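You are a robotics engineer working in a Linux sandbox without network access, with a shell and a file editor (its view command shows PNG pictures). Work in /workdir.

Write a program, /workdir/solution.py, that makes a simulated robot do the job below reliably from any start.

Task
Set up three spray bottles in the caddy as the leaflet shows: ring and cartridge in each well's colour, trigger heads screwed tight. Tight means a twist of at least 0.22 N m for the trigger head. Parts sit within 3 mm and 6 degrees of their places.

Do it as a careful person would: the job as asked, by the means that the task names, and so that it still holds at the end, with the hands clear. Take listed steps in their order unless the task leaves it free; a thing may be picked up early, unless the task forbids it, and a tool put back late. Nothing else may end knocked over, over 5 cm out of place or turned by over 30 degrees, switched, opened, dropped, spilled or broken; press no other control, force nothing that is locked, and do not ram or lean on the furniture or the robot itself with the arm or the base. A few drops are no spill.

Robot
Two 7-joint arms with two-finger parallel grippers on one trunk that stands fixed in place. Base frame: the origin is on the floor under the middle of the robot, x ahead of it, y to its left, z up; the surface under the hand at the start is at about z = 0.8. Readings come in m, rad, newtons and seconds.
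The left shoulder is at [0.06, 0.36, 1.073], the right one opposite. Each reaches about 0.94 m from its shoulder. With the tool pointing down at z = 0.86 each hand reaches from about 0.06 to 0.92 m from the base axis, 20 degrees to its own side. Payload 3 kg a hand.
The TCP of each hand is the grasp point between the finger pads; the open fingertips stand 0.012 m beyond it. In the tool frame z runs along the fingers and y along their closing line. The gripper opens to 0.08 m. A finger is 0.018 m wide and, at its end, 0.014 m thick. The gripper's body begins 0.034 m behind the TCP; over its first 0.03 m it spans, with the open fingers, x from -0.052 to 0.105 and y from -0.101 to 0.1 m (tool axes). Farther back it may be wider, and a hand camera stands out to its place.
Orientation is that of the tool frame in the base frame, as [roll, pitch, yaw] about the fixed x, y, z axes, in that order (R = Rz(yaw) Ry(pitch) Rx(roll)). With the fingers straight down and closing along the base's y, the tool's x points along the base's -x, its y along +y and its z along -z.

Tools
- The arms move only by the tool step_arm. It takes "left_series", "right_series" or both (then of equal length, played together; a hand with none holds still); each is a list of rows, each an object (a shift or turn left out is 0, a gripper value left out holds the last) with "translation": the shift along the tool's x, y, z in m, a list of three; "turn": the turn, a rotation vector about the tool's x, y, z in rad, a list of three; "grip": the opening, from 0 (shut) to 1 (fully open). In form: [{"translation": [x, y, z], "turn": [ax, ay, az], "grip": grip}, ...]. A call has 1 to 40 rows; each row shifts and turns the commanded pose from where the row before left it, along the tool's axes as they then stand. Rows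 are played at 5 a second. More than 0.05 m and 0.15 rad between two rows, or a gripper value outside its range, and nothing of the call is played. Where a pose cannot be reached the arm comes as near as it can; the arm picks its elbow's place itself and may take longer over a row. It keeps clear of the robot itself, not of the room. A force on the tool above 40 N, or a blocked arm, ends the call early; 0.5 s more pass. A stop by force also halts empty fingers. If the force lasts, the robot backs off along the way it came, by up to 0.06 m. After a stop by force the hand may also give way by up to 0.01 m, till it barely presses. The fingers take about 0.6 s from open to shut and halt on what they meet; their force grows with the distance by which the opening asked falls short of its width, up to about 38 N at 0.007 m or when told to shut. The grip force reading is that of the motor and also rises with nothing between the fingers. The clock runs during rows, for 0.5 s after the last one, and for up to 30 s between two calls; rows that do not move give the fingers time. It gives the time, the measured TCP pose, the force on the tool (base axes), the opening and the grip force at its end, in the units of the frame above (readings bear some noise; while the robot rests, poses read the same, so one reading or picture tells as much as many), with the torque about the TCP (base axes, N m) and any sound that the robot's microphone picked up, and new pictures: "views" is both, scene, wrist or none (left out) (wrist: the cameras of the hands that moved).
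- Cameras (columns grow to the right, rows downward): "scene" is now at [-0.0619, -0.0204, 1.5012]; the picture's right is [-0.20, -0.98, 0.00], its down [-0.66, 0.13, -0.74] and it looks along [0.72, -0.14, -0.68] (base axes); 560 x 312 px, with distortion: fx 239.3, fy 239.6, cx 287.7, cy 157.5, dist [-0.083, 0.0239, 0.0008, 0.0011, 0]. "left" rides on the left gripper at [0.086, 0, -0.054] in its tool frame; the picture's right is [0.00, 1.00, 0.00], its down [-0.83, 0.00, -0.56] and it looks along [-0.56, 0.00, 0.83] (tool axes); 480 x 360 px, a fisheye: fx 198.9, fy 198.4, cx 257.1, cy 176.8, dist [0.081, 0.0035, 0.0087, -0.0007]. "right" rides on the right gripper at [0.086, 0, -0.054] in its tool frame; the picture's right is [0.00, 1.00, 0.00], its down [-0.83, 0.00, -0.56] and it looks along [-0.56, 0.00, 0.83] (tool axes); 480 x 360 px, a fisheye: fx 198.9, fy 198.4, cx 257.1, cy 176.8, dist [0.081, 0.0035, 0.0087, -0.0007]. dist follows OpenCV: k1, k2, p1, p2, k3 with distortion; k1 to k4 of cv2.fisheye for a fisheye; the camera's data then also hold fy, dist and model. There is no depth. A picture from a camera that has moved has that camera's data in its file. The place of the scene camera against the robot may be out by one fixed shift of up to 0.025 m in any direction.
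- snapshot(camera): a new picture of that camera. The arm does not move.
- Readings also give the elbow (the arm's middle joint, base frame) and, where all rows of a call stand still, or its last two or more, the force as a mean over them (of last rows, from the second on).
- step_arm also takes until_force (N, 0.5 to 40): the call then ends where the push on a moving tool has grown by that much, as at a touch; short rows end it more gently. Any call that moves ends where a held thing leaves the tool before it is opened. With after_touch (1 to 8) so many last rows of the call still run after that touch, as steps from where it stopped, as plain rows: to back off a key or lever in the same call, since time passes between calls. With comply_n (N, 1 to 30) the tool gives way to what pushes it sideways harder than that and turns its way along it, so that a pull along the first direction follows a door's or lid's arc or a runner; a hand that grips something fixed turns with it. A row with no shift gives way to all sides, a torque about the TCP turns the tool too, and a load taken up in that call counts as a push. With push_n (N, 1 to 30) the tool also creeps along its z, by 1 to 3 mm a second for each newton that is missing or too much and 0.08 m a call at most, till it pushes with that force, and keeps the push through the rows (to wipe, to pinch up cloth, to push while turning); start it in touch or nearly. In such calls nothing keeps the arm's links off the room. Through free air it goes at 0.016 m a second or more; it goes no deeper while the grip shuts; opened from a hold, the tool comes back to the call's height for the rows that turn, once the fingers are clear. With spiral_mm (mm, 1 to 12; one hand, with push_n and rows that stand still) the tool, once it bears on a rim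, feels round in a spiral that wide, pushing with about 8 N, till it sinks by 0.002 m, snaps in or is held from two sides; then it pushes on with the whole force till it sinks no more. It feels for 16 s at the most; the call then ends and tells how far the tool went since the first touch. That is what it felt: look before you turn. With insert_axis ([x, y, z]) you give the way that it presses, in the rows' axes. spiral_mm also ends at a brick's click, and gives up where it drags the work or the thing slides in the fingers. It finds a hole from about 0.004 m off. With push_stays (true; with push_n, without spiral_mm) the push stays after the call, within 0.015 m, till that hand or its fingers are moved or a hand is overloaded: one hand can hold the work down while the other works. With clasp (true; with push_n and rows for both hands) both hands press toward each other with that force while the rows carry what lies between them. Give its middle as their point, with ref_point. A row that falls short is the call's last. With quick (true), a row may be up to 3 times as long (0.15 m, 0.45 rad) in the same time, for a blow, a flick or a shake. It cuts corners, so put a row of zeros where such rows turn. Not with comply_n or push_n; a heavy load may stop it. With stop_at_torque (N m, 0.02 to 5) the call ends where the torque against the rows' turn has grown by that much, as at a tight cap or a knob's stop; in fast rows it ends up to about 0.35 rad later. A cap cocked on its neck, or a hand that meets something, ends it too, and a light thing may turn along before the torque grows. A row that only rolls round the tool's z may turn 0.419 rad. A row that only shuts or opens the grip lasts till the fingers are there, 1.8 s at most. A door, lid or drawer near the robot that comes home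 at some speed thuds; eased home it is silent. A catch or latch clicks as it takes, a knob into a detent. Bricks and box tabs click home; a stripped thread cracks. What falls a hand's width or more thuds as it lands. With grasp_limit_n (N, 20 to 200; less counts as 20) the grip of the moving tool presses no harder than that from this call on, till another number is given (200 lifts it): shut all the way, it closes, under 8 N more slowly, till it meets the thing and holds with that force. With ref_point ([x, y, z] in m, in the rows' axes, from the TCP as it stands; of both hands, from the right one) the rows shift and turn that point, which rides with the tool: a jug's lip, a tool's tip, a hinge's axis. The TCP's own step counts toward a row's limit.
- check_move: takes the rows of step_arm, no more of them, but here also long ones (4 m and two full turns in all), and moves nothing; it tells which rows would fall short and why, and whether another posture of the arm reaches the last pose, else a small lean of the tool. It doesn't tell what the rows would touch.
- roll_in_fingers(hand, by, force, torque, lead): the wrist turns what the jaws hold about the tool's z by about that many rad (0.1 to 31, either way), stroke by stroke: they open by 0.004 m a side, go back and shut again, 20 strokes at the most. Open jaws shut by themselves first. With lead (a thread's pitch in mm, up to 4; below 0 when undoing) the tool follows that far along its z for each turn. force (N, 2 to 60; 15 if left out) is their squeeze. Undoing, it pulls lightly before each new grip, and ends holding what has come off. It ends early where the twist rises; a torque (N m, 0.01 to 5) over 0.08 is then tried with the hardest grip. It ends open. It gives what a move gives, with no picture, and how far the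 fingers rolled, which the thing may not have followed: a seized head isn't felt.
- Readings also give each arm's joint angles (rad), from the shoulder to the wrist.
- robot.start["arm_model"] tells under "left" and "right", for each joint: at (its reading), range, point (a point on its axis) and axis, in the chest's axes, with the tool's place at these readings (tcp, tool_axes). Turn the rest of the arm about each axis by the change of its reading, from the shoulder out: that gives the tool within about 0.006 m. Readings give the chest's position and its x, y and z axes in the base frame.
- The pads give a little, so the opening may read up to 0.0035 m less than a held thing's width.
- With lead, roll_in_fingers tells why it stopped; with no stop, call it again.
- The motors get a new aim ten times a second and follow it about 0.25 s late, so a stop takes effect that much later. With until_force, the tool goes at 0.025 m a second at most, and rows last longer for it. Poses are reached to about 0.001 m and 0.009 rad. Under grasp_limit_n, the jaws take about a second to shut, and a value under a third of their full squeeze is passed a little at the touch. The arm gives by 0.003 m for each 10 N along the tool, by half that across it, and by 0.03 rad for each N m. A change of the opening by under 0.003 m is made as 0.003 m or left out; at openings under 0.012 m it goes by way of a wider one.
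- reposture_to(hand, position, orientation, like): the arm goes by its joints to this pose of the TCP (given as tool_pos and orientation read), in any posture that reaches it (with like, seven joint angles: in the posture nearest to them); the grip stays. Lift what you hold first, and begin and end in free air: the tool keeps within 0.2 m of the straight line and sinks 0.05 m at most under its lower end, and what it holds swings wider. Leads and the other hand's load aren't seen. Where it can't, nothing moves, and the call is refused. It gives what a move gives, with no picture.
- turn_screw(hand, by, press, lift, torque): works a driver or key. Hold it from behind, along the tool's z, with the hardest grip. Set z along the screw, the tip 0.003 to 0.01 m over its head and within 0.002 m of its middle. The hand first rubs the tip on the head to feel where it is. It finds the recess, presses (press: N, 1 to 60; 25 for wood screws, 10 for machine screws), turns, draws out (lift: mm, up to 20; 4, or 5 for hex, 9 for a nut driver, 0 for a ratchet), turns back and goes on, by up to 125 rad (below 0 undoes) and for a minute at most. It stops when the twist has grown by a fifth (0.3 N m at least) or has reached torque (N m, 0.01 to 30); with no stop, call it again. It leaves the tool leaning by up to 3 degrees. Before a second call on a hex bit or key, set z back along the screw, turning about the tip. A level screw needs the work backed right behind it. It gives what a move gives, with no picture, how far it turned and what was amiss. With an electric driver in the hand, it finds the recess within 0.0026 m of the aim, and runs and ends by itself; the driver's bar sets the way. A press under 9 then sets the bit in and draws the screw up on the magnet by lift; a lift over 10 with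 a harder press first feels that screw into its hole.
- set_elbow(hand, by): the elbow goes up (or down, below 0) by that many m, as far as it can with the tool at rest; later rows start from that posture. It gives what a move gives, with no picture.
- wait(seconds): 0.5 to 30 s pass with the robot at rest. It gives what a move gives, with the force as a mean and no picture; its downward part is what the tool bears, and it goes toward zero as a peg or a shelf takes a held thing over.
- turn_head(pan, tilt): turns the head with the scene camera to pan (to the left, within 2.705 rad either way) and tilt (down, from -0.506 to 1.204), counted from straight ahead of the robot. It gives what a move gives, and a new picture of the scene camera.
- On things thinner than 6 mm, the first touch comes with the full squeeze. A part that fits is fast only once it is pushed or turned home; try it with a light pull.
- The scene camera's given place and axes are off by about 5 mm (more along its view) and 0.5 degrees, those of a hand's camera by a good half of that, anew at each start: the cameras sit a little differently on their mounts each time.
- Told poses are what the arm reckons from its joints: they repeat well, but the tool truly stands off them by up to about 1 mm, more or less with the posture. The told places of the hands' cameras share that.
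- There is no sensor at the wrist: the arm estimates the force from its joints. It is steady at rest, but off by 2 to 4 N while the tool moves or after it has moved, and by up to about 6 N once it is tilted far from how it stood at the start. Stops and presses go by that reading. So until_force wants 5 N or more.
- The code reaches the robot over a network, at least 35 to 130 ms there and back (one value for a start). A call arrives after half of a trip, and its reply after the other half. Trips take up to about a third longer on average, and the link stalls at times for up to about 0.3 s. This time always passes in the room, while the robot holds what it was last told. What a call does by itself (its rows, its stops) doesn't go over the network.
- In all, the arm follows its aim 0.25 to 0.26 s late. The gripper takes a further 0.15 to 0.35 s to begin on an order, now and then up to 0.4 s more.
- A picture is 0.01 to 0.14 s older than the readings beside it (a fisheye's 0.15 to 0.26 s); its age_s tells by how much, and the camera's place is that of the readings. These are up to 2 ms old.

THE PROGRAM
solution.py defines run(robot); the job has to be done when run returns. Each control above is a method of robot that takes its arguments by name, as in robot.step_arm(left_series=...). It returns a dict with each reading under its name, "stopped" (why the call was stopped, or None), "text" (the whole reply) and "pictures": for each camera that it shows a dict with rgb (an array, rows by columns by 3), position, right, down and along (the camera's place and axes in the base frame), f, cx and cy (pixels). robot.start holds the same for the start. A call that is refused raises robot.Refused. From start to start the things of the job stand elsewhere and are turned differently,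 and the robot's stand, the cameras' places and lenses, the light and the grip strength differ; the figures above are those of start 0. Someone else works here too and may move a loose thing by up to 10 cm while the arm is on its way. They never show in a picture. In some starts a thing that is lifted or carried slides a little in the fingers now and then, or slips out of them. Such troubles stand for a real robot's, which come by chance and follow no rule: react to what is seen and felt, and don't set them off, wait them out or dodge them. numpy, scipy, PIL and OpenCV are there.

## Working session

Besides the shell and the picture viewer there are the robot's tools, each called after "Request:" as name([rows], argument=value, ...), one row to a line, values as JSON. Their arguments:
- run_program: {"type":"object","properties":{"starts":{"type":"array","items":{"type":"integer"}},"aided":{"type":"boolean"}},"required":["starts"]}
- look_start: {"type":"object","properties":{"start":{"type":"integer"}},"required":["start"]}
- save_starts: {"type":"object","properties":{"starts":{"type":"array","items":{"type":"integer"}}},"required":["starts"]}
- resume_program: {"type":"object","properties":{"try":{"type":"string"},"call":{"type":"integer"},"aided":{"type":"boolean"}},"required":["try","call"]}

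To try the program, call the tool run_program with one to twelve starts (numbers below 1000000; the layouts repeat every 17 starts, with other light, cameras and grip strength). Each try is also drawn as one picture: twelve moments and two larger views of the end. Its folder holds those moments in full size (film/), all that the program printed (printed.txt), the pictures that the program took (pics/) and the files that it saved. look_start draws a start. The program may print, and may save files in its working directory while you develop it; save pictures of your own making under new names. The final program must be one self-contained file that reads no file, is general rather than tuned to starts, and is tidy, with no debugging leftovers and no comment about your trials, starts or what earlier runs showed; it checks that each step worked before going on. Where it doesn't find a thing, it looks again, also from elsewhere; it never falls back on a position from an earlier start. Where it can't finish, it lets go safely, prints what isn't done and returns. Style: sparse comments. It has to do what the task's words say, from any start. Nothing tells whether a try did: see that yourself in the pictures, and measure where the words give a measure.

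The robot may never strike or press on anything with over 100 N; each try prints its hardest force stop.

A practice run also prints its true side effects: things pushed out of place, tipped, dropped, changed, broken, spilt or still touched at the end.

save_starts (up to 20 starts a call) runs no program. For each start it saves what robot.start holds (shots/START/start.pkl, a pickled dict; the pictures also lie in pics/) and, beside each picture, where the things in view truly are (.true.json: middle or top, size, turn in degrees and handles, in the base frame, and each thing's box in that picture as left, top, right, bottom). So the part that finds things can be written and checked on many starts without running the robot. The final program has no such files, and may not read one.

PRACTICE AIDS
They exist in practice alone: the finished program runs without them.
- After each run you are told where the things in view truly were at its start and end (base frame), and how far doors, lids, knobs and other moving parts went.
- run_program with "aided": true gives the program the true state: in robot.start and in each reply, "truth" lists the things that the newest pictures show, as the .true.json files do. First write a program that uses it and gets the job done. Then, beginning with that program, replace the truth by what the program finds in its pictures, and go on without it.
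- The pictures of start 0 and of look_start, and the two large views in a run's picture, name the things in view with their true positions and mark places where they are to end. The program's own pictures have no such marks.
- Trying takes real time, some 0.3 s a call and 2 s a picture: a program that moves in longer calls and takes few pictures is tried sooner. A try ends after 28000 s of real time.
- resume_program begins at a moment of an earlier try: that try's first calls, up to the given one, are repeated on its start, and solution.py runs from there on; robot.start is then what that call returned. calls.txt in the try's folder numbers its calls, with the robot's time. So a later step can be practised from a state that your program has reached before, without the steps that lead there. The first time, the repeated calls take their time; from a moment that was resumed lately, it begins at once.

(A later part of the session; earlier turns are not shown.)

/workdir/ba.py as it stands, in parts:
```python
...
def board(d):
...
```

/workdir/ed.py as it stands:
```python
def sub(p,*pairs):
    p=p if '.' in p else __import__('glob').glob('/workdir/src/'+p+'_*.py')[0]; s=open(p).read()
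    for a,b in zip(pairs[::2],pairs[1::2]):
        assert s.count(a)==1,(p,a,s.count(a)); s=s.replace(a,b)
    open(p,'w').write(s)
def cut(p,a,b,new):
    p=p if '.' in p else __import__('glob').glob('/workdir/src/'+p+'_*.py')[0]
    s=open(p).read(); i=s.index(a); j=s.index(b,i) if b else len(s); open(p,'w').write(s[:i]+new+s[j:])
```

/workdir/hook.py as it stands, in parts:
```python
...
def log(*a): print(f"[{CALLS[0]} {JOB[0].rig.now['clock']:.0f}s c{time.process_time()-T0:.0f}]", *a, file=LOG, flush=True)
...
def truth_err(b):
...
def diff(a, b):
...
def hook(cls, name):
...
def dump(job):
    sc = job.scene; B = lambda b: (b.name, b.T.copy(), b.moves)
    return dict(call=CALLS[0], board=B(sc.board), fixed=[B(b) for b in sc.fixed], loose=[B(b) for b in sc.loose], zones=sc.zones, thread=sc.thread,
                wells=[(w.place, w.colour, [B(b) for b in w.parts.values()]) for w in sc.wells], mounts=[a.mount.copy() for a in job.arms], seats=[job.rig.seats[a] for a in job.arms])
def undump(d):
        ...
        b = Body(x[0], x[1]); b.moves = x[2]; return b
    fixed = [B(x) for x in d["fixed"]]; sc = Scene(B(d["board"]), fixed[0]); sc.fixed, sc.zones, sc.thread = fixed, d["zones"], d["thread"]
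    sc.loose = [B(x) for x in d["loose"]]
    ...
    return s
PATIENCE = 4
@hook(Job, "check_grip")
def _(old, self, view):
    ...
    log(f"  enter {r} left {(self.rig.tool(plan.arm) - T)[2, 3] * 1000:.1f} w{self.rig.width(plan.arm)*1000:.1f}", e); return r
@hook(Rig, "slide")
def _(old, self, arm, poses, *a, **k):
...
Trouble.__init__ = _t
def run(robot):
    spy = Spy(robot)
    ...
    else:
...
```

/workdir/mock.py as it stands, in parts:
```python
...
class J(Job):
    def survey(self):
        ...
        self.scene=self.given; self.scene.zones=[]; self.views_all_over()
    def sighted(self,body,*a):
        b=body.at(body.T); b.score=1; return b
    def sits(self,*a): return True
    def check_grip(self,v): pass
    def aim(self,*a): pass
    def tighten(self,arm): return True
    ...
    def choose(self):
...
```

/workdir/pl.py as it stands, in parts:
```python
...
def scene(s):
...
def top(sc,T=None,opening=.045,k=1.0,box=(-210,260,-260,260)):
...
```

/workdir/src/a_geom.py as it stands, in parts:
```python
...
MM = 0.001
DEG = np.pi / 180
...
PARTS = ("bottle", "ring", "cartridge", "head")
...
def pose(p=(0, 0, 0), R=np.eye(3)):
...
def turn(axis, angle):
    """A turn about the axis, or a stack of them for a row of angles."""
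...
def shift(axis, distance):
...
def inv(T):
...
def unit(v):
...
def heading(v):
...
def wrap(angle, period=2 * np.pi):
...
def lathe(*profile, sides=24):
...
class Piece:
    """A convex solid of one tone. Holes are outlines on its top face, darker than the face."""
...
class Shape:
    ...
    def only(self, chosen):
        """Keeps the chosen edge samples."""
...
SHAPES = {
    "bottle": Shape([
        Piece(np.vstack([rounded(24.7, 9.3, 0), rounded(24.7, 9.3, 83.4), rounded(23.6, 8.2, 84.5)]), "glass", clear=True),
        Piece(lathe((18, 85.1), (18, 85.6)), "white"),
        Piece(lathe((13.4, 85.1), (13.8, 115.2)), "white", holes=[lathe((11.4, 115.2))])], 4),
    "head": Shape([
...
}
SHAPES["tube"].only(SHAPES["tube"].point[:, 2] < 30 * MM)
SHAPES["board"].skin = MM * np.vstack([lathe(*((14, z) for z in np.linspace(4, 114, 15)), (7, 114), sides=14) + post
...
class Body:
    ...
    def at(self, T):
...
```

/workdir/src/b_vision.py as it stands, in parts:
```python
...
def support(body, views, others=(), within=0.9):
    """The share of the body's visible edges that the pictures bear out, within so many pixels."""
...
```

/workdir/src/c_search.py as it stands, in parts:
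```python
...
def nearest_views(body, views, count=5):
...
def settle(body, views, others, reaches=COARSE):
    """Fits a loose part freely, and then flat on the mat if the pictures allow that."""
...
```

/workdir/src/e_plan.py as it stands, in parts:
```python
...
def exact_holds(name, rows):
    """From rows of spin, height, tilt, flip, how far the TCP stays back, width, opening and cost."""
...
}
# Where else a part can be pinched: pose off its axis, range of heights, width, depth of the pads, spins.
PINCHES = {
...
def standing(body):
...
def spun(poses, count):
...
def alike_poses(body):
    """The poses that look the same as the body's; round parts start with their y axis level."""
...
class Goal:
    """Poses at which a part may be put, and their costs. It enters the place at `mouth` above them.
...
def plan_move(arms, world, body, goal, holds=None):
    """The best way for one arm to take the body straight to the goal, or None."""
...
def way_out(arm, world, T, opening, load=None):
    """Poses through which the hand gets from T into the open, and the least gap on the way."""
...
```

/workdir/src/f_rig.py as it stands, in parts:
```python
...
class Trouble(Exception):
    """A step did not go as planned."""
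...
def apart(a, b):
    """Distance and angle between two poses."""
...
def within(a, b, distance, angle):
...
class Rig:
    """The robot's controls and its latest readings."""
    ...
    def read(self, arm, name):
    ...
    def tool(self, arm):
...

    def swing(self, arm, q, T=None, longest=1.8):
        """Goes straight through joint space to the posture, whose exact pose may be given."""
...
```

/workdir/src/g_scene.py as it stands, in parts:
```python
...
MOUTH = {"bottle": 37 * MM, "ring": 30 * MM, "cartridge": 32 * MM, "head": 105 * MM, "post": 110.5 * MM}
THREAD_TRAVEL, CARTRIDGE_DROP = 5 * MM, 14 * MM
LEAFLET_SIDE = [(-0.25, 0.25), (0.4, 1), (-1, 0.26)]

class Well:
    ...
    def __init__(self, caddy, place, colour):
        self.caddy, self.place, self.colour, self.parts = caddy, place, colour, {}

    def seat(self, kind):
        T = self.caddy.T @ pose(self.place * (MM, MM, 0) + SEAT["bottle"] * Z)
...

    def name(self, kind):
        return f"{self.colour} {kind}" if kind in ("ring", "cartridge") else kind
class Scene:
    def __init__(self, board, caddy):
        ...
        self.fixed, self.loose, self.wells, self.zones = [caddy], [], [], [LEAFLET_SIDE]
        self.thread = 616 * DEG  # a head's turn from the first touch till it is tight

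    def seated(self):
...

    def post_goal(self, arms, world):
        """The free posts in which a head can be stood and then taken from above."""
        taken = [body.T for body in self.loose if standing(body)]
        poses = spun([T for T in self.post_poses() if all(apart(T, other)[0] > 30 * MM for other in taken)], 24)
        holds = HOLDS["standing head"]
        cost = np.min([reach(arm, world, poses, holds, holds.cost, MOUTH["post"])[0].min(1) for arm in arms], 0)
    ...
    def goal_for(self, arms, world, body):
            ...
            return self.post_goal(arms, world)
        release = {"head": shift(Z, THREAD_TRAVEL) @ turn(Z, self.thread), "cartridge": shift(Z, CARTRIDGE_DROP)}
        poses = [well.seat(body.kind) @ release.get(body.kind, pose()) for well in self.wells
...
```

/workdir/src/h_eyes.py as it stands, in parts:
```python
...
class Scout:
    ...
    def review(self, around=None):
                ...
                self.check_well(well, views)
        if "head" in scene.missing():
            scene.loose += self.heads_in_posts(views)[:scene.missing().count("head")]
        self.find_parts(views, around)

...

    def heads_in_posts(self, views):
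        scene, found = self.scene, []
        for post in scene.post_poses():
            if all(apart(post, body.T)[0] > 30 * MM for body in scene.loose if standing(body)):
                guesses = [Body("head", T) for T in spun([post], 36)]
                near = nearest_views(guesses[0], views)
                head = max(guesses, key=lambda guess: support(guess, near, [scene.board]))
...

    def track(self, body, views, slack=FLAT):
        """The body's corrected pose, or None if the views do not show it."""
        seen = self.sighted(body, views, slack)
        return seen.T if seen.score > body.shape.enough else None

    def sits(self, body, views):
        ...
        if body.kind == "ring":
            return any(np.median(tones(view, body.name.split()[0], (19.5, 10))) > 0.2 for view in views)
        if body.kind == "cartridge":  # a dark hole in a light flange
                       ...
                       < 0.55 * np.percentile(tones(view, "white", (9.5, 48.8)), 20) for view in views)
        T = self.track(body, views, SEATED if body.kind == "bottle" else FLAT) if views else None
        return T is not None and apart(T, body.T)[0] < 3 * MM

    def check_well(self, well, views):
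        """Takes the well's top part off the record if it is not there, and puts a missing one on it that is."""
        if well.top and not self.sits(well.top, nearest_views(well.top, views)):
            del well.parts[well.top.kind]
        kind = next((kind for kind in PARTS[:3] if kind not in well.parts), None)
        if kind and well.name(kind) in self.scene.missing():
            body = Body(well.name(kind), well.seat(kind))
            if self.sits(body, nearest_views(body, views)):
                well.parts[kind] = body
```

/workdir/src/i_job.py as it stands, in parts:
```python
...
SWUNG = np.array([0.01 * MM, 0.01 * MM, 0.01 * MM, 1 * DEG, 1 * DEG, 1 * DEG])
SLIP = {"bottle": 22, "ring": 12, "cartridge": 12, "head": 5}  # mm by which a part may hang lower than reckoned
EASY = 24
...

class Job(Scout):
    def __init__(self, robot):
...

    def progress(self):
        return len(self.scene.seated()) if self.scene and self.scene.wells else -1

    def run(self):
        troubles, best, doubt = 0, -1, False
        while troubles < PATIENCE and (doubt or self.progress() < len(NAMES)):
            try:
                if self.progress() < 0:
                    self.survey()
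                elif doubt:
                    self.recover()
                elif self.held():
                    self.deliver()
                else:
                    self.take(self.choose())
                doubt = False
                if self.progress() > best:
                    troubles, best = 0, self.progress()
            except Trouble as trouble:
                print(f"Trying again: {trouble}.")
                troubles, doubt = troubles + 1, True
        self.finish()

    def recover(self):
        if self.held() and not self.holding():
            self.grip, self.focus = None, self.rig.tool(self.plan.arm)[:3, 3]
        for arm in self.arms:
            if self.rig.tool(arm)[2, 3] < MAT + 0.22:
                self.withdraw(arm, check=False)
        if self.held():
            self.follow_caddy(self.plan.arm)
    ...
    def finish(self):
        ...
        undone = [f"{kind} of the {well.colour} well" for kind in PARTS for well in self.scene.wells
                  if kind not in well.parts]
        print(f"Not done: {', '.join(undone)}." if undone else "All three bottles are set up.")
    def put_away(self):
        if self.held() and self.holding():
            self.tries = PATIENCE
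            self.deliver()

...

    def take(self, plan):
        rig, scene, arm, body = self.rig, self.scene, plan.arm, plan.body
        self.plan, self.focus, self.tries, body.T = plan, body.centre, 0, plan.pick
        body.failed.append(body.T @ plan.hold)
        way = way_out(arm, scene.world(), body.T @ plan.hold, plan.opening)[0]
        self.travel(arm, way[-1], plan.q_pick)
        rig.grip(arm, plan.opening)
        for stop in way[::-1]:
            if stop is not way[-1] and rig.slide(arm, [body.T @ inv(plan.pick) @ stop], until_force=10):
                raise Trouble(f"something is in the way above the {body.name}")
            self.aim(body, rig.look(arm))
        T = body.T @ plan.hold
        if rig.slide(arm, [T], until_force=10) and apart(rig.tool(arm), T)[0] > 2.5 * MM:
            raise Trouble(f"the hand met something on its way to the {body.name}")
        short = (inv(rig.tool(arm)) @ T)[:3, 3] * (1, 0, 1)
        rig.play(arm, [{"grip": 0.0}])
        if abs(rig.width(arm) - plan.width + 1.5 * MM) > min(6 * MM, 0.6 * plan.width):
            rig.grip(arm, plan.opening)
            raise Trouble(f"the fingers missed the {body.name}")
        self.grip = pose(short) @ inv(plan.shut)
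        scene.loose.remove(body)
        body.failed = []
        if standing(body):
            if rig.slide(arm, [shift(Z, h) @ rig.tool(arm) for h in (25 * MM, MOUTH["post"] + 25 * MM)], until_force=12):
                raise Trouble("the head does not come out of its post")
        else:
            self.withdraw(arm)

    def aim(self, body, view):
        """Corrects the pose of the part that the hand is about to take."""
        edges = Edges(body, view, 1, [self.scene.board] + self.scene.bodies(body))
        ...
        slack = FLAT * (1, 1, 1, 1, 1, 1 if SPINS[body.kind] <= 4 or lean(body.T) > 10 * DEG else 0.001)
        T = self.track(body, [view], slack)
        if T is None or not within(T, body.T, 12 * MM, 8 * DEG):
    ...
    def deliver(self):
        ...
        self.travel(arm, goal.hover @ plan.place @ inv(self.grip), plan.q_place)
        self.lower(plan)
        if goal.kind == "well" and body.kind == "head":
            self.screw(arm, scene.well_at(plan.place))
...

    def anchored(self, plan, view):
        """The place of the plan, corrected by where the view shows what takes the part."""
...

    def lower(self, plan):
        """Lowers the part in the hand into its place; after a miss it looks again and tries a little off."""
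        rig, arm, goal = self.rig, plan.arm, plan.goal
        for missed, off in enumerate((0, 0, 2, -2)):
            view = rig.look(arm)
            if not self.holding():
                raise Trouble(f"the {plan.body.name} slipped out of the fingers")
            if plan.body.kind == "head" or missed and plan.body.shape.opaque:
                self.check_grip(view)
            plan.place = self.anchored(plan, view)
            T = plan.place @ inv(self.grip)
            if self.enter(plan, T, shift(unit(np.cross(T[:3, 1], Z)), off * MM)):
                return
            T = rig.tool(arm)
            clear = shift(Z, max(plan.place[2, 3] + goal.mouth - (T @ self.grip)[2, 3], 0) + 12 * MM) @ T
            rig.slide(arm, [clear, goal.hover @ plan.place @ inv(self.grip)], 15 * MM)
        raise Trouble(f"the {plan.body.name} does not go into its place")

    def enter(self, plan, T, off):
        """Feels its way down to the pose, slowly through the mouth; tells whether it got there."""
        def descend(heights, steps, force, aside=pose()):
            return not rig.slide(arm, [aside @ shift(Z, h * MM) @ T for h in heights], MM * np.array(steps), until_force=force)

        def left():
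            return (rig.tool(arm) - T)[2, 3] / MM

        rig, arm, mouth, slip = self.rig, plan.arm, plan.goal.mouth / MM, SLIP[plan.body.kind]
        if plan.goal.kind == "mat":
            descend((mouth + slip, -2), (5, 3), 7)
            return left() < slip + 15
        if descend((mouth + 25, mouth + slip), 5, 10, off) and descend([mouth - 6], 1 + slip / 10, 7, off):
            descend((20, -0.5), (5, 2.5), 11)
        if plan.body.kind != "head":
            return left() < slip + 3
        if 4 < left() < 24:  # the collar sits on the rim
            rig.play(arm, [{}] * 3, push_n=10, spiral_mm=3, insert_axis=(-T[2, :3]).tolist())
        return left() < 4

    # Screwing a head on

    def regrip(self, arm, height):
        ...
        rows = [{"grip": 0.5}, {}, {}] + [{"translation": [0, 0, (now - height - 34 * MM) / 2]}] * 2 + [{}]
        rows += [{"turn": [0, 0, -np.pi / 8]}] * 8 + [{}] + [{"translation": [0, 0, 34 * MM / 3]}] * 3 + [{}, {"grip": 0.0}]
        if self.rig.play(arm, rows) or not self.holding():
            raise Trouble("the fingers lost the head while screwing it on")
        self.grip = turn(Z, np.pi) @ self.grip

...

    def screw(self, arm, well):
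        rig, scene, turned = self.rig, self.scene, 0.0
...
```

View /workdir/v/a.png

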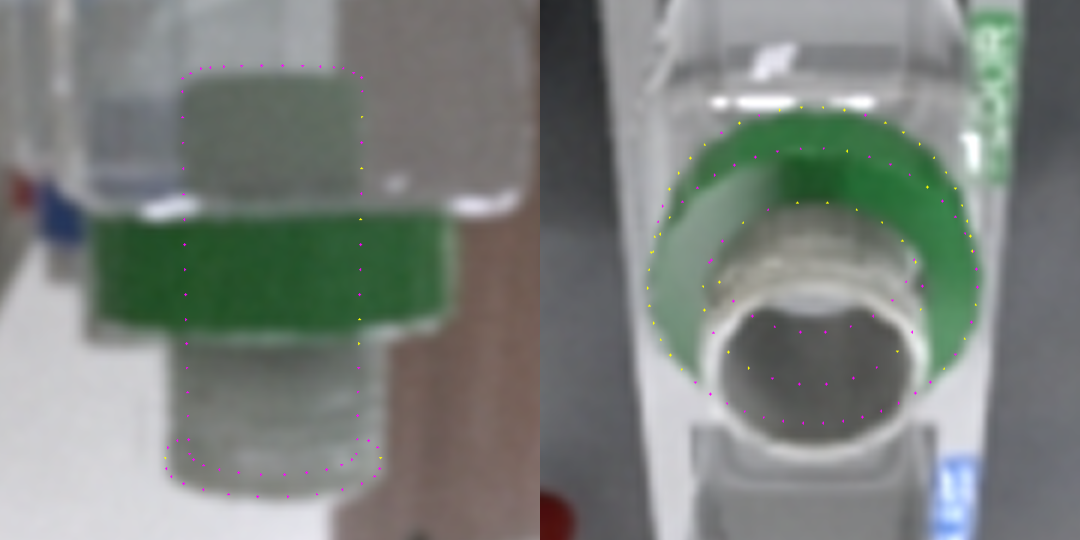

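```bash
cd /workdir && cp -r src src_023 && python - <<'EOF'
from ed import *
sub('a','''SHAPES["tube"].only(''','''SHAPES["held head"] = Shape([Piece(lathe((17.8, 93.3), (17.8, 111.5), sides=48), "grey", creases=True)]
                            + SHAPES["head"].pieces[2:], 4)
SHAPES["tube"].only(''')
sub('e','''# Where else a part can be pinched''','''# Where the fingertips press a part down that hangs above its seat.
TAMPS = {"bottle": exact_holds("bottle", [(0, 130, 0, 0, 0, 14, 14, 0)]),
         "ring": exact_holds("red ring", [(0, 28, 0, 0, 0, 33, 33, 0)]),
         "cartridge": exact_holds("red cartridge", [(0, 63, 0, 0, 0, 6, 6, 0)])}
# Where else a part can be pinched''')
sub('f','''    def swing(self''','''    def shut(self, arm):
        """Shuts the fingers, again if a jolt has halted them."""
        if all(self.play(arm, [{"grip": 0.0}]) for _ in range(3)):
            raise Trouble(f"the {arm.side} fingers cannot shut")

    def swing(self''')
sub('g','''self.caddy, self.place, self.colour, self.parts = caddy, place, colour, {}
''','''self.caddy, self.place, self.colour, self.parts = caddy, place, colour, {}
        self.unsure = False  # the top part has yet to be pressed home or screwed tight
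''','''        self.thread = 616 * DEG  # a head's turn from the first touch till it is tight
''','','''THREAD_TRAVEL, CARTRIDGE_DROP = 5 * MM, 14 * MM
''','''THREAD_TURN, THREAD_TRAVEL = 619 * DEG, 5 * MM  # of a head, from the first touch till it is tight
CARTRIDGE_DROP = 14 * MM
''','turn(Z, self.thread)','turn(Z, THREAD_TURN)',
'''    def name(self, kind):''','''    def put(self, body, unsure):
        self.parts[body.kind], self.unsure = body, unsure

    def name(self, kind):''')
cut('h','    def heads_in_posts','    def sighted','''    def upright_head(self, place, views):
        """The head that the views show upright at the place, in a list of one or none."""
        others = [self.scene.board] + self.scene.bodies()
        guesses = [Body("head", T) for T in spun([place], 36)]
        near = nearest_views(guesses[0], views)
        guesses.sort(key=lambda guess: -support(guess, near, others, 2))
        for guess in guesses[:3]:
            settle(guess, views, others)
        head = max(guesses, key=lambda guess: guess.score)
        return [head] if head.score > 0.4 and standing(head) and apart(head.T, place)[0] < 25 * MM else []

''')
sub('h','''        if "head" in scene.missing():
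            scene.loose += self.heads_in_posts(views)[:scene.missing().count("head")]
''','''        for post in scene.post_poses():
            if "head" in scene.missing() and all(apart(post, body.T)[0] > 30 * MM for body in filter(standing, scene.loose)):
                scene.loose += self.upright_head(post, views)
''','''    def track(self, body, views, slack=FLAT):''','''    def track(self, body, views, slack=FLAT, share=1.0):''',
'return seen.T if seen.score > body.shape.enough else None','return seen.T if seen.score > share * body.shape.enough else None',
'''np.median(tones(view, body.name.split()[0], (19.5, 10))) > 0.2''','''np.percentile(tones(view, body.name.split()[0], (19.5, 10)), 70) > 0.25''',
'''        T = self.track(body, views, SEATED if body.kind == "bottle" else FLAT) if views else None
        return T is not None and apart(T, body.T)[0] < 3 * MM
''','''        T = self.track(body, views, SEATED if body.kind == "bottle" else FLAT, 0.8) if views else None
        return T is not None and apart(T, body.T)[0] < 4 * MM
''')
cut('h','    def check_well',None,'''    def check_well(self, well, views):
        """Takes the well's top part off the record if it is not there, and puts a missing one on it that is."""
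        if "head" in well.parts and not well.unsure:
            return
        if well.top and (well.top.kind == "head" or not self.sits(well.top, nearest_views(well.top, views))):
            del well.parts[well.top.kind]
            well.unsure = False
        kind = PARTS[len(well.parts)]
        if well.name(kind) in self.scene.missing():
            body = Body(well.name(kind), well.seat(kind))
            if kind == "head":
                for head in self.upright_head(shift(Z, THREAD_TRAVEL) @ body.T, views):
                    well.put(head, True)
            elif self.sits(body, nearest_views(body, views)):
                well.put(body, True)
''')
cut('i','    def progress','    def recover','''    def progress(self):
        wells = self.scene.wells if self.scene else []
        return sum(len(well.parts) - well.unsure for well in wells) if wells else -1

    def run(self):
        troubles, best, doubt = 0, -1, False
        while troubles < PATIENCE and (doubt or self.progress() < len(NAMES)):
            try:
                self.step(doubt)
                doubt = False
            except Exception as trouble:
                print(f"Trying again: {trouble}.")
                troubles, doubt = troubles + 1, True
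            if not doubt and self.progress() > best:
                troubles, best = 0, self.progress()
        self.finish()

    def step(self, doubt):
        if self.progress() < 0:
            self.survey()
        elif doubt:
            self.recover()
        elif self.held():
            self.deliver()
        elif unsure := [well for well in self.scene.wells if well.unsure]:
            self.make_fast(unsure[0])
        else:
            self.take(self.choose())

''')
sub('i','''            except Trouble as trouble:
                print(f"While''','''            except Exception as trouble:
                print(f"While''','''                  if kind not in well.parts]''','''                  if kind not in well.parts or well.unsure and kind == well.top.kind]''')
cut('i','    def take(','    def aim(','''    def take(self, plan):
        self.grasp(plan)
        self.scene.loose.remove(plan.body)
        if not standing(plan.body):
            self.withdraw(plan.arm)
        elif self.rig.slide(plan.arm, shift(Z, np.array([0, MOUTH["post"]]) + 25 * MM) @ self.rig.tool(plan.arm), until_force=12):
            raise Trouble("the head does not come out of its post")

    def grasp(self, plan):
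        rig, arm, body = self.rig, plan.arm, plan.body
        self.plan, self.focus, self.tries, body.T = plan, body.centre, 0, plan.pick
        body.failed.append(body.T @ plan.hold)
        way = way_out(arm, self.scene.world(), body.T @ plan.hold, plan.opening)[0]
        self.travel(arm, way[-1], plan.q_pick)
        rig.grip(arm, plan.opening)
        for stop in way[::-1]:
            if stop is not way[-1] and rig.slide(arm, [body.T @ inv(plan.pick) @ stop], until_force=10):
                raise Trouble(f"something is in the way above the {body.name}")
            self.aim(body, rig.look(arm))
        T = body.T @ plan.hold
        if rig.slide(arm, [T], until_force=10) and apart(rig.tool(arm), T)[0] > 2.5 * MM:
            raise Trouble(f"the hand met something on its way to the {body.name}")
        short = (inv(rig.tool(arm)) @ T)[:3, 3] * (1, 0, 1)
        rig.shut(arm)
        if abs(rig.width(arm) - plan.width + 1.5 * MM) > min(6 * MM, 0.6 * plan.width) or apart(rig.tool(arm), T)[0] > 5 * MM:
            rig.grip(arm, plan.opening)
            raise Trouble(f"the fingers missed the {body.name}")
        self.grip, body.failed = pose(short) @ inv(plan.shut), []

''')
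sub('i','T = self.track(body, [view], slack)','T = self.track(body, [view], slack, 0.75 if standing(body) else 1)')
cut('i','        self.lower(plan)\n        if goal.kind','    def anchored','''        home = self.lower(plan)
        if goal.kind == "well":
            well = scene.well_at(plan.place)
            body.T = well.seat(body.kind)
            well.put(body, not home or body.kind == "head")
            if body.kind == "head":
                self.screw(well, THREAD_TURN)
        else:
            body.T, body.moves = plan.place, body.moves + (goal.kind == "mat")
            scene.loose.append(body)
        self.release()
        if home:
            self.confirm(body, goal.kind == "well", rig.look(arm))

    def release(self):
        self.grip = None
        self.rig.play(self.plan.arm, [{"grip": float(self.plan.opening / Rig.SPAN)}, {}])
        self.withdraw(self.plan.arm)

    def confirm(self, body, seated, view):
        T = self.track(body, [view], SEATED if seated and body.kind != "head" else FLAT, 0.75)
        body.T = body.T if T is None else T
        if not self.sits(body, [view]) if seated else T is None:
            raise Trouble(f"the {body.name} is not where it was put")

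    def make_fast(self, well):
        """Screws the well's head tight, or presses its top part down, which frees one that hangs cocked."""
        body, rig = well.top, self.rig
        self.focus = body.centre
        plan = plan_move(self.arms, self.scene.world(*well.parts.values()), body, Goal("well", alike_poses(body), 0),
                         TAMPS.get(body.kind))
        if not plan:
            raise Trouble(f"the {body.name} in the {well.colour} well is out of reach")
        if body.kind == "head":
            self.grasp(plan)
            self.screw(well, 0)
            self.release()
        else:
            T = plan.pick @ plan.hold
            self.travel(plan.arm, shift(Z, HOVER) @ T, plan.q_pick)
            rig.grip(plan.arm, plan.opening)
            rig.slide(plan.arm, [shift(Z, 40 * MM) @ T, T], (5 * MM, 2 * MM), until_force=10)
            well.unsure = apart(rig.tool(plan.arm), T)[0] > 3 * MM
            self.withdraw(plan.arm)
        if well.unsure:
            raise Trouble(f"the {body.name} does not go down to its seat")
        self.confirm(body, True, rig.look(plan.arm))

    def seen_grip(self, view, by_tube=False):
        """The held part's pose in the tool frame as the view shows it; it may have slid and swung."""
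        plan, head = self.plan, self.plan.body.kind == "head"
        downs = [np.arctan2(-T[2, 0], -T[2, 2]) for T in (view.tool, plan.pick @ plan.hold)]
        downs = downs[:1 + (abs(downs[0] - downs[1]) > 30 * DEG)]
        swings = range(-28, 29, 7) if head else (-12, -6, 0, 6, 12) if len(downs) > 1 else [0]
        guesses = []
        for down, slide, swing in itertools.product(downs, range(0, 16 if head else 11, 5), swings):
            frame = view.tool @ turn(Y, down)
            guess = Body("held head" if head else plan.body.name,
                         frame @ shift(Z, slide * MM) @ turn(Y, swing * DEG - down) @ self.grip)
            fit([guess], [view], IN_HAND * ((2.5, 1, 1, 1, 10, 1) if head else 1), (6, 4, 2.5, 1.5), frame=frame)
            if not any(within(guess.T, other.T, 1 * MM, 0.5 * DEG) for other in guesses):
                distance, angle = apart(inv(view.tool) @ guess.T @ inv(self.grip), pose())
                guess.score = support(guess, [view], within=1.5) - 0.005 * distance / MM - 0.004 * angle / DEG
                guesses.append(guess)
        guesses = [guess for guess in sorted(guesses, key=lambda guess: -guess.score)[:4] if guess.score > 0.38]
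        for guess in guesses if by_tube else ():
            tube = sighted_tube(view, inv(view.tool) @ guess.T)
            guess.T, guess.score = tube.T if tube.score > 0.45 else guess.T, guess.score + 0.5 * tube.score
        return inv(view.tool) @ max(guesses, key=lambda guess: guess.score).T if guesses else self.grip

''')
sub('i','''class Job(Scout):''','''def sighted_tube(view, grip):
    """The tube of a held head, swung about the grip till its end lies where the view shows it."""
    guesses, across = [], unit(np.cross(Y, grip[:3, 2]))
    for ahead, aside in itertools.product((0, -1.5, 1.5), (0, -1, 1)):
        guess = Body("tube", view.tool @ turn(Y, ahead * DEG) @ turn(across, aside * DEG) @ grip)
        fit([guess], [view], SWUNG, FINE, frame=view.tool)
        guess.score = support(guess, [view]) - 0.02 * abs(ahead) - 0.02 * abs(aside)
        guesses.append(guess)
    return max(guesses, key=lambda guess: guess.score)


class Job(Scout):''')
cut('i','    def lower(','    # Screwing a head on','''    def lower(self, plan):
        """Lowers the part into its place and tells whether it got all the way; after a miss it tries a little off."""
        rig, arm, goal, body, planned = self.rig, plan.arm, plan.goal, plan.body, self.grip
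        for missed, off in enumerate((0, 0, 2, -2)):
            view = rig.look(arm)
            if not self.holding():
                raise Trouble(f"the {body.name} slipped out of the fingers")
            if body.kind == "head" or missed and body.shape.opaque:
                self.grip = self.seen_grip(view, body.kind == "head" and goal.kind != "mat")
            if apart(self.grip, planned)[1] > 8 * DEG:
                raise Trouble(f"the {body.name} has swung in the fingers")
            plan.place = self.anchored(plan, view)
            T = plan.place @ inv(self.grip)
            self.enter(plan, T, shift(unit(np.cross(T[:3, 1], Z)), off * MM))
            left = (rig.tool(arm) - T)[2, 3]
            if left < (SLIP[body.kind] + 15 * MM if goal.kind == "mat" else 4 * MM if body.kind == "head" else goal.mouth - 4 * MM):
                return goal.kind == "mat" or left < 4 * MM
            clear = shift(Z, max(goal.mouth - left, 0) + 12 * MM) @ rig.tool(arm)
            rig.slide(arm, [clear, goal.hover @ T], 15 * MM)
        raise Trouble(f"the {body.name} does not go into its place")

    def enter(self, plan, T, off):
        """Feels its way down to the pose, slowly through the mouth."""
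        def descend(heights, steps, force, aside=pose()):
            return not rig.slide(arm, aside @ shift(Z, MM * np.array(heights)) @ T, MM * np.array(steps), until_force=force)

        def straight():
            return descend([mouth - 30], 3, 9) and apart(self.seen_grip(rig.look(arm)), self.grip)[1] < 6 * DEG

        rig, arm, head = self.rig, plan.arm, plan.body.kind == "head"
        mouth, slip = plan.goal.mouth / MM, SLIP[plan.body.kind] / MM
        if plan.goal.kind == "mat":
            descend((mouth + slip, -2), (5, 3), 7)
        elif (descend((mouth + 25, mouth + slip), 5, 10, off) and descend([mouth - 6], 1 + slip / 10, 7, off)
              and (not head or straight())):
            descend((20, -0.5), (5, 2.5), 11)
            if head and 4 * MM < (rig.tool(arm) - T)[2, 3] < 24 * MM:  # the collar sits on the rim
                rig.play(arm, [{}] * 3, push_n=10, spiral_mm=3, insert_axis=(-T[2, :3]).tolist())

''')
sub('i','''SLIP = {"bottle": 22, "ring": 12, "cartridge": 12, "head": 5}  # mm by which a part may hang lower than reckoned''',
 '''SLIP = {"bottle": 22 * MM, "ring": 8 * MM, "cartridge": 12 * MM, "head": 5 * MM}  # a part may hang lower than reckoned''',
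 '''[{}, {"grip": 0.0}]
        if self.rig.play(arm, rows) or not self.holding():
            raise Trouble("the fingers lost the head while screwing it on")
''','''[{}]
        if self.rig.play(arm, rows):
            raise Trouble("the hand met something while turning back over the head")
        self.rig.shut(arm)
''')
cut('i','    def screw(','def run(robot)','''    def screw(self, well, left):
        """Screws the head in the hand tight, quickly for as long as it is known to have a turn left."""
        rig, arm = self.rig, self.plan.arm
        seat = well.seat("head")[2, 3] + HOLDS["standing head"].T[0, 2, 3]
        end = left - THREAD_TURN - 2 * np.pi
        while left > end and self.holding():
            room, quick = arm.high[6] - 0.13 - rig.joints(arm)[6], left - 35 * DEG
            if room < (0.15 if quick > 0.1 else 0.8):
                self.regrip(arm, seat + THREAD_TRAVEL * max(left / THREAD_TURN, 0))
                continue
            angle, step = (min(room, quick), 0.2) if quick > 0.1 else (min(room - 0.3, 1.5), 0.05)
            gone, stopped = self.twist(arm, angle, step, stop_at_torque=0.3)
            left -= max(gone, 0.05)
            if stopped and self.tighten(arm):
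                well.top.T, well.unsure = rig.tool(arm) @ self.grip if end < -THREAD_TURN else well.top.T, False
                return
        raise Trouble("the head does not get tight")


''')
sub('i','''        if self.held() and not self.holding():
            self.grip, self.focus = None, self.rig.tool(self.plan.arm)[:3, 3]
''','''        if self.held() and self.plan.body in self.scene.seated():
            self.release()
        elif self.held() and not self.holding():
            self.grip, self.focus = None, self.rig.tool(self.plan.arm)[:3, 3]
''','''                well.top.T, well.unsure = rig.tool(arm) @ self.grip if end < -THREAD_TURN else well.top.T, False
''','''                well.unsure = False
''','''        if self.held() and self.holding():
            self.tries = PATIENCE
''','''        if self.held() and self.plan.body in self.scene.seated():
            self.release()
        elif self.held() and self.holding():
            self.tries = PATIENCE
''')
EOF
grep -n "thread" src/*.py hook.py dev.py mock.py | cut -c1-140; sed -n 1,60p mock.py | cut -c1-200
```

```text
hook.py:38:    return dict(call=CALLS[0], board=B(sc.board), fixed=[B(b) for b in sc.fixed], loose=[B(b) for b in sc.loose], zones=sc.zones,
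hook.py:43:    fixed = [B(x) for x in d["fixed"]]; sc = Scene(B(d["board"]), fixed[0]); sc.fixed, sc.zones, sc.thread = fixed, d["zones"], d
dev.py:29:    fixed = [B(x) for x in d["fixed"]]; sc = Scene(B(d["board"]), fixed[0]); sc.fixed, sc.zones, sc.thread = fixed, d["zones"], d[
from pl import *
import warnings,traceback
class Mock:
    class Refused(Exception): pass
    def __init__(s,start):
        s.start=start; s.now={k:v for k,v in start.items() if k not in('pictures',)}; s.A={k:Arm(k,start) for k in('left','right')}; s.n=0; s.short=0
    def set(s,h,q):
        T=s.A[h].forward(q[None])[0][0]; s.now[h+'_joint angles']=q; s.now[h+'_tool_pos']=T[:3,3]; s.now[h+'_orientation']=Rotation.from_matrix(T[:3,:3]).as_euler('xyz')
    def out(s,stop=None): s.n+=1; return dict(s.now,stopped=stop)
    def reposture_to(s,hand,position,orientation,like): s.set(hand,np.array(like)); return s.out()
    def wait(s,seconds): return s.out()
    def step_arm(s,**k):
        h='left' if 'left_series' in k else 'right'; a=s.A[h]; q=np.array(s.now[h+'_joint angles']); T=a.forward(q[None])[0][0]
        for i,r in enumerate(k[h+'_series']):
            t,w=np.array(r.get('translation',[0,0,0.])),np.array(r.get('turn',[0,0,0.]))
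            assert np.linalg.norm(t)<=.05 and np.linalg.norm(w)<=(.419 if not w[:2].any() and not t.any() else .15),r
            T=T@twist(np.r_[t,w])
            if 'grip' in r: assert 0<=r['grip']<=1; s.now[h+'_gripper_width']=r['grip']*.08 or s.job.plan.width-.0015
            if t.any(): q,e=a.inverse(T[None],q[None],5,0); q=q[0]; s.short=max(s.short,e[0])
            else: q=q+np.eye(7)[6]*w[2]
        s.set(h,q); return s.out('torque' if 'stop_at_torque' in k and abs(k[h+'_series'][0]['turn'][2])<.06 else None)
class J(Job):
    def survey(self):
        for arm in self.arms: self.park(arm)
        self.scene=self.given; self.scene.zones=[]; self.views_all_over()
    def sighted(self,body,*a):
        b=body.at(body.T); b.score=1; return b
    def sits(self,*a): return True
    def check_grip(self,v): pass
    def aim(self,*a): pass
    def tighten(self,arm): return True
    def review(self,around=None): self.views_all_over() if around is None else self.views_around(around)
    def choose(self):
        t=time.time(); p=super().choose(); self.tc+=time.time()-t; T,P=p.pick@p.hold,p.place@p.shut
        rel=lambda x:'(%d,%d)'%tuple((x-self.scene.board.T[:3,3])[:2]*1000)
        if p.goal.kind!='well' or p.cost>12: self.o+=f' {p.body.name[0]}{p.body.kind[0].upper()}{rel(p.body.centre)}>{p.goal.kind}{rel(p.place[:3,3]) if p.goal.kind=="mat" else ""}{p.arm.side[0]}{"R%d
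        return p
Rig.look=lambda self,arm:None
warnings.simplefilter('ignore')
if __name__=='__main__':
  for s in map(int,sys.argv[1:]):
    arms,sc=scene(s); r=Mock(pickle.load(open(f'shots/{s}/start.pkl','rb'))); j=r.job=J(r); j.given=sc; j.o=''; j.tc=0; t=time.time()
    import io,contextlib; f=io.StringIO()
    with contextlib.redirect_stdout(f):
        try: j.run()
        except Exception: print(traceback.format_exc()[-700:])
    L=f.getvalue().strip().split('\n'); L=list(dict.fromkeys(L))
    print(f'== {s} calls {r.n} short {r.short*1000:.1f} {time.time()-t:.0f}s ({j.tc:.0f})',j.o,'|'.join(L).replace('All three bottles are set up.','OK'),flush=True)
```

```bash
cd /workdir && python - <<'EOF'
from ed import *
cut('h','    def check_well',None,'''    def check_well(self, well, views):
        """Takes the well's top part off the record if it is not there, and puts a missing one on it that is."""
        if "head" in well.parts:
            if well.unsure:
                place, well.unsure = well.parts.pop("head").T, False
                for head in self.upright_head(place, views):
                    well.put(head, True)
            return
        if well.top and not self.sits(well.top, nearest_views(well.top, views)):
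            del well.parts[well.top.kind]
            well.unsure = False
        kind = PARTS[len(well.parts)]
        body = Body(well.name(kind), well.seat(kind))
        if kind != "head" and body.name in self.scene.missing() and self.sits(body, nearest_views(body, views)):
            well.put(body, True)
''')
sub('h','''        for post in scene.post_poses():
            if "head" in scene.missing() and all(apart(post, body.T)[0] > 30 * MM for body in filter(standing, scene.loose)):
                scene.loose += self.upright_head(post, views)
''','''        necks = [shift(Z, THREAD_TRAVEL) @ well.seat("head") for well in scene.wells if len(well.parts) == 3]
        for place in scene.vacant(scene.post_poses() + necks):
            if "head" in scene.missing():
                scene.loose += self.upright_head(place, views)
''')
sub('g','''        taken = [body.T for body in self.loose if standing(body)]
        poses = spun([T for T in self.post_poses() if all(apart(T, other)[0] > 30 * MM for other in taken)], 24)
''','''        poses = spun(self.vacant(self.post_poses()), 24)
''','''    def post_goal(''','''    def vacant(self, places):
        """Those of the places at which no loose head stands."""
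        return [T for T in places if all(apart(T, body.T)[0] > 30 * MM for body in filter(standing, self.loose))]

    def post_goal(''')
sub('i','''                well.unsure = False
                return
''','''                well.top.T, well.unsure = well.seat("head"), False
                return
''')
sub('hook.py',' thread=sc.thread,','','sc.fixed, sc.zones, sc.thread = fixed, d["zones"], d["thread"]','sc.fixed, sc.zones = fixed, d["zones"]')
sub('dev.py','sc.fixed, sc.zones, sc.thread = fixed, d["zones"], d["thread"]','sc.fixed, sc.zones = fixed, d["zones"]')
sub('mock.py','    def check_grip(self,v): pass','    def seen_grip(self,*a): return self.grip')
cut('hook.py','@hook(Job, "check_grip")','@hook(Rig, "slide")','''@hook(Job, "seen_grip")
def _(old, self, view, *a):
    g = old(self, view, *a); b = self.plan.body.at(view.tool @ g); head = b.kind == "head"
    log(f"  grip #{len(SHOTS)-1} w{self.rig.width(self.plan.arm)*1000:.1f} s{support(Body('held head', b.T) if head else b,[view],within=1.5):.2f}", f"tube {support(Body('tube', b.T),[view]):.2f}" * (head and a == (True,)), diff(g, self.grip), truth_err(b))
    return g
@hook(Job, "screw")
def _(old, self, well, left):
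    arm = self.plan.arm; h = lambda: wrap(heading((inv(well.seat("head")) @ self.rig.tool(arm) @ self.grip)[:3, 0])) / DEG
    log(f"  SCREW from {h():.1f} z{self.rig.tool(arm)[2,3]:.4f} j7 {self.rig.joints(arm)[6]:.2f}"); r = old(self, well, left); log(f"  SCREWED to {h():.1f}"); return r
@hook(Job, "enter")
def _(old, self, plan, T, off):
    b = plan.body.at(self.rig.tool(plan.arm) @ self.grip); e = truth_err(b); old(self, plan, T, off)
    log(f"  enter left {(self.rig.tool(plan.arm) - T)[2, 3] * 1000:.1f} w{self.rig.width(plan.arm)*1000:.1f}", e)
@hook(Job, "make_fast")
def _(old, self, well): log("FAST", well.top.name); old(self, well)
@hook(Job, "step")
def _(old, self, doubt):
    try: old(self, doubt)
    except Trouble: raise
    except Exception: log("BUG", traceback.format_exc()); print("BUG"); raise
''')
sub('hook.py','PATIENCE = 4','PATIENCE = 5')
s=open('mock.py').read().replace("Rig.look=lambda","""_st=J.step
def st(self,d):
    try: _st(self,d)
    except Trouble: raise
    except Exception: print(traceback.format_exc()[-500:]); raise
J.step=st
Rig.look=lambda""");open('mock.py','w').write(s)
EOF
cat both.sh; ls lay; (python mock.py 0 1 2 3 5 6 7 8 > m1.log 2>&1 &  python mock.py 9 10 11 12 13 14 15 16 > m2.log 2>&1 & ) ; sleep 570; cat m1.log m2.log
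```

```text
export OMP_NUM_THREADS=1 OPENBLAS_NUM_THREADS=1
(python $1 1 14 9 12 0 2 3 5 > /tmp/a.txt 2>&1 &  python $1 6 7 8 10 11 13 15 16 > /tmp/b.txt 2>&1; wait); cat /tmp/a.txt /tmp/b.txt
0.pkl
1.pkl
10.pkl
11.pkl
12.pkl
13.pkl
14.pkl
15.pkl
16.pkl
2.pkl
3.pkl
5.pkl
6.pkl
7.pkl
8.pkl
9.pkl
== 0 calls 346 short 0.0 155s (88)  hH(100,-56)>mat(10,-286)rR4 c76; hH(-138,-140)>mat(-31,-233)rR4 c64; hH(152,223)>mat(-53,393)l c70; hH(-65,-299)>mat(30,-326)r c70; hH(-3,333)>mat(-92,433)l c70; hH(44,-220)>mat(-102,-274)r c70; hH(-43,373)>mat(-92,433)l c76; hH(-36,-236)>mat(-102,-274)r c76; hH(-45,-339)>mat(81,-285)r c77; Trying again: no head is in reach.|Not done: head of the red well, head of the blue well, head of the green well.
== 1 calls 249 short 0.3 84s (56)  hH(92,-32)>mat(-31,-183)rR4 c15; hH(-58,-255)>postr c4; hH(36,262)>postl c6; hH(-152,-109)>mat(-64,-211)r c13; Trying again: there is no clear way for the right arm.|s, FLAT, COARSE, others)|    ~~~^^^^^^^^^^^^^^^^^^^^^^^^^^^^^^^^^^^^^^|  File "/workdir/src/b_vision.py", line 165, in fit|    sights = [(Edges(body, view, reach, [b for b in (*bodies, *others) if b is not body]), view,|               ~~~~~^^^^^^^^^^^^^^^^^^^^^^^^^^^^^^^^^^^^^^^^^^^^^^^^^^^^^^^^^^^^^^^^^^^^^|  File "/workdir/src/b_vision.py", line 89, in __init__|    shape, eye = body.shape, view.T[:3, 3]|                             ^^^^^^|AttributeError: 'NoneType' object has no attribute 'T'||Trying again: 'NoneType' object has no attribute 'T'.|Not done: head of the red well.
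== 2 calls 283 short 0.0 91s (69)  hH(-67,-395)>postr c8; hH(116,-163)>mat(-113,-167)rR59 c9; hH(-63,-226)>postr c4; hH(152,-34)>mat(40,-189)rR4 c16; hH(-8,-248)>postr c4; OK
== 3 calls 296 short 0.3 100s (78)  bR(170,-14)>wellr c14; hH(-162,105)>mat(-71,-190)rR4 c10; hH(-72,-267)>postr c4; hH(100,235)>mat(-164,-232)r c13; hH(-88,-245)>postr c4; hH(144,-191)>mat(65,-308)r c13; hH(-10,-294)>postr c4; OK
== 5 calls 296 short 0.2 103s (83)  rR(103,-59)>mat(29,-230)rR7 c10; hH(-107,106)>postr c8; hH(-136,-154)>mat(64,-307)rR4 c8; hH(-11,-294)>postr c4; hH(76,28)>mat(26,-150)rR4 c11; hH(26,-227)>postr c4; OK
== 9 calls 284 short 0.5 68s (53)  hH(-148,-11)>postr c6; hH(123,-190)>mat(71,-266)rR4 c8; hH(-4,-279)>postr c4; hH(50,-410)>mat(-64,-211)r c10; hH(11,-225)>postr c4; OK
== 10 calls 291 short 0.0 70s (51)  hH(100,-215)>postr c9; hH(106,237)>mat(-54,388)l c8; hH(-28,316)>postr c4; hH(-142,111)>mat(30,-306)rR4 c10; hH(-45,-319)>postr c4; OK
== 11 calls 203 short 0.0 146s (60)  hH(50,-6)>mat(-165,-231)rR4 c9; Trying again: no ring is in reach.|Not done: ring of the red well, cartridge of the red well, cartridge of the blue well, cartridge of the green well, head of the red well, head of the blue well, head of the green well.
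== 12 calls 298 short 0.0 124s (101)  hH(-150,101)>mat(-66,-212)r c8; hH(9,-225)>postr c4; hH(-141,-141)>mat(63,-307)rR4 c8; hH(-12,-294)>postr c4; hH(149,48)>mat(69,-266)rR4 c10; hH(-6,-279)>postr c4; OK
== 13 calls 292 short 0.9 109s (91)  hH(84,207)>mat(73,166)l c11; hH(24,226)>postl c4; hH(99,70)>mat(40,-189)rR4 c14; hH(-9,-248)>postr c4; hH(79,-113)>mat(-70,-253)r c14; hH(5,-240)>postr c4; OK
```

```bash
cd /workdir && sleep 200; tail -n 3 m1.log m2.log; cat pl.py | cut -c1-230; python - <<'EOF'
import pickle,numpy as np
from pl import *
for s in [0,1,2,3,5,6,7,8,9,10,11,12,13,14,15,16]:
    a,sc=scene(s); print(s,np.round(sc.board.T[:2,3],3),end='; ')
EOF
```

```text
==> m1.log <==
== 6 calls 308 short 0.1 81s (61)  hH(38,76)>mat(-71,-213)r c10; hH(4,-200)>postr c4; hH(161,-83)>mat(-25,-174)r c11; hH(41,-213)>postr c4; hH(-150,-64)>mat(-44,-211)r c12; hH(30,-225)>postr c4; OK
== 7 calls 97 short 3.4 39s (25)  Trying again: there is no clear way for the right arm.|s, FLAT, COARSE, others)|    ~~~^^^^^^^^^^^^^^^^^^^^^^^^^^^^^^^^^^^^^^|  File "/workdir/src/b_vision.py", line 165, in fit|    sights = [(Edges(body, view, reach, [b for b in (*bodies, *others) if b is not body]), view,|               ~~~~~^^^^^^^^^^^^^^^^^^^^^^^^^^^^^^^^^^^^^^^^^^^^^^^^^^^^^^^^^^^^^^^^^^^^^|  File "/workdir/src/b_vision.py", line 89, in __init__|    shape, eye = body.shape, view.T[:3, 3]|                             ^^^^^^|AttributeError: 'NoneType' object has no attribute 'T'||Trying again: 'NoneType' object has no attribute 'T'.|Not done: ring of the red well, cartridge of the red well, cartridge of the blue well, cartridge of the green well, head of the red well, head of the blue well, head of the green well.
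== 8 calls 298 short 0.0 121s (103)  hH(74,155)>mat(68,369)lR4 c8; hH(67,292)>postr c4; hH(-142,157)>mat(26,-150)rR4 c9; hH(26,-227)>postr c4; hH(-106,75)>mat(159,-169)rR4 c9; hH(110,-228)>postr c3; OK

==> m2.log <==
== 14 calls 287 short 0.0 84s (67)  bB(-117,448)>mat(-110,-329)rR27 c5; hH(42,259)>postl c4; hH(153,-95)>postr c14; hH(39,65)>mat(32,130)lR4 c14; hH(33,207)>postl c4; OK
== 15 calls 292 short 0.0 77s (58)  hH(146,-23)>mat(-135,-211)rR4 c15; hH(-109,-283)>postr c4; hH(65,-154)>postr c5; hH(148,-122)>mat(73,-373)rR4 c12; hH(23,-313)>postr c4; OK
== 16 calls 287 short 0.0 117s (101)  hH(0,-240)>mat(129,-266)rR4 c8; hH(53,-279)>postr c4; hH(-27,256)>mat(99,-189)r c9; hH(49,-248)>postr c4; hH(62,-84)>mat(26,-150)rR4 c10; hH(25,-227)>postr c4; OK
from dims import *
def scene(s):
    st=pickle.load(open(f'shots/{s}/start.pkl','rb')); arms=[Arm(k,st) for k in ('right','left')]
    A=[Body(*x) for x in pickle.load(open(f'lay/{s}.pkl','rb'))]
    sc=Scene(A[0],A[1]); sc.fixed.append(A[2]); sc.loose=A[3:]; sc.wells=[Well(A[1],p,c) for p,c in zip(WELLS,('red','blue','green'))]
    return arms,sc
def at(sc,x,y): return min(sc.loose,key=lambda b:np.linalg.norm((b.centre-sc.board.T[:3,3])[:2]*1000-(x,y)))
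def why(arms,w,poses,holds,n=6,rise=0):
    T=(poses[:,None]@holds.T[None]).reshape(-1,4,4); op=np.tile(holds.opening,len(poses)); k=T[:,2,2]<.2; T=T[k]; op=op[k]
    f,z=w.room_gaps(T,op); g=hand_gaps(w.points,T,op,HOVER); g0=hand_gaps(w.points,T,op)
    for i in np.argsort(-np.minimum(np.where(f>.001,1,f),np.minimum(z,g)))[:n]:
        o=''
        for a in arms:
            q,s=a.solve(T[i:i+1]); o+=f' {a.side[0]} {s[0]:.1f} arm {w.arm_gaps(a,q)[0]*1000:.0f} hov {a.inverse(T[i:i+1]@pose(-HOVER*Z),q,6)[1][0]*1000:.1f}'
        print(f'floor {f[i]*1000:.1f} zone {z[i]*1000:.0f} gap {g[i]*1000:.1f} ({g0[i]*1000:.1f}) z {np.round(T[i,:3,2],2)} x {np.round(T[i,:3,0],2)}',o)
def top(sc,T=None,opening=.045,k=1.0,box=(-210,260,-260,260)):
    im=np.full((int((box[1]-box[0])*k),int((box[3]-box[2])*k),3),235,np.uint8); B=sc.board.T[:3,3]
    def poly(P,col,fill=True):
        P=(P-B)*1000; h=cv2.convexHull((np.c_[box[3]-P[:,1],box[1]-P[:,0]]*k*8).astype(np.int32))
        cv2.fillConvexPoly(im,h,col,cv2.LINE_AA,3) if fill else cv2.polylines(im,[h],True,col,1,cv2.LINE_AA,3)
    col=dict(red=(220,40,40),green=(30,160,60),blue=(40,80,230),white=(255,255,255),grey=(150,150,150),dark=(70,70,70),glass=(170,200,210))
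    for b in [sc.board]+sc.bodies():
        for p in b.shape.pieces: poly(carry(b.T,p.corners),(190,190,170) if b.name=='caddy' else (0,0,0) if b.name=='board' and p.tone=='grey' else col[p.tone])
    if T is not None:
        for bx in HAND: poly(carry(T,block(*bx)),(255,140,0),False)
        for sg in (1,-1): poly(carry(T,(block(*FINGER[0])+Y*opening/2)*(1,sg,1)),(255,0,255),False)
    return im
0 [ 0.72  -0.131]; 1 [ 0.671 -0.23 ]; 2 [ 0.67  -0.179]; 3 [ 0.67 -0.23]; 5 [ 0.669 -0.231]; 6 [ 0.57  -0.231]; 7 [ 0.621 -0.28 ]; 8 [ 0.619 -0.13 ]; 9 [ 0.621 -0.081]; 10 [ 0.67 -0.18]; 11 [ 0.72 -0.23]; 12 [ 0.619 -0.23 ]; 13 [ 0.57 -0.18]; 14 [ 0.57  -0.179]; 15 [ 0.67  -0.231]; 16 [ 0.62 -0.13]; 
```

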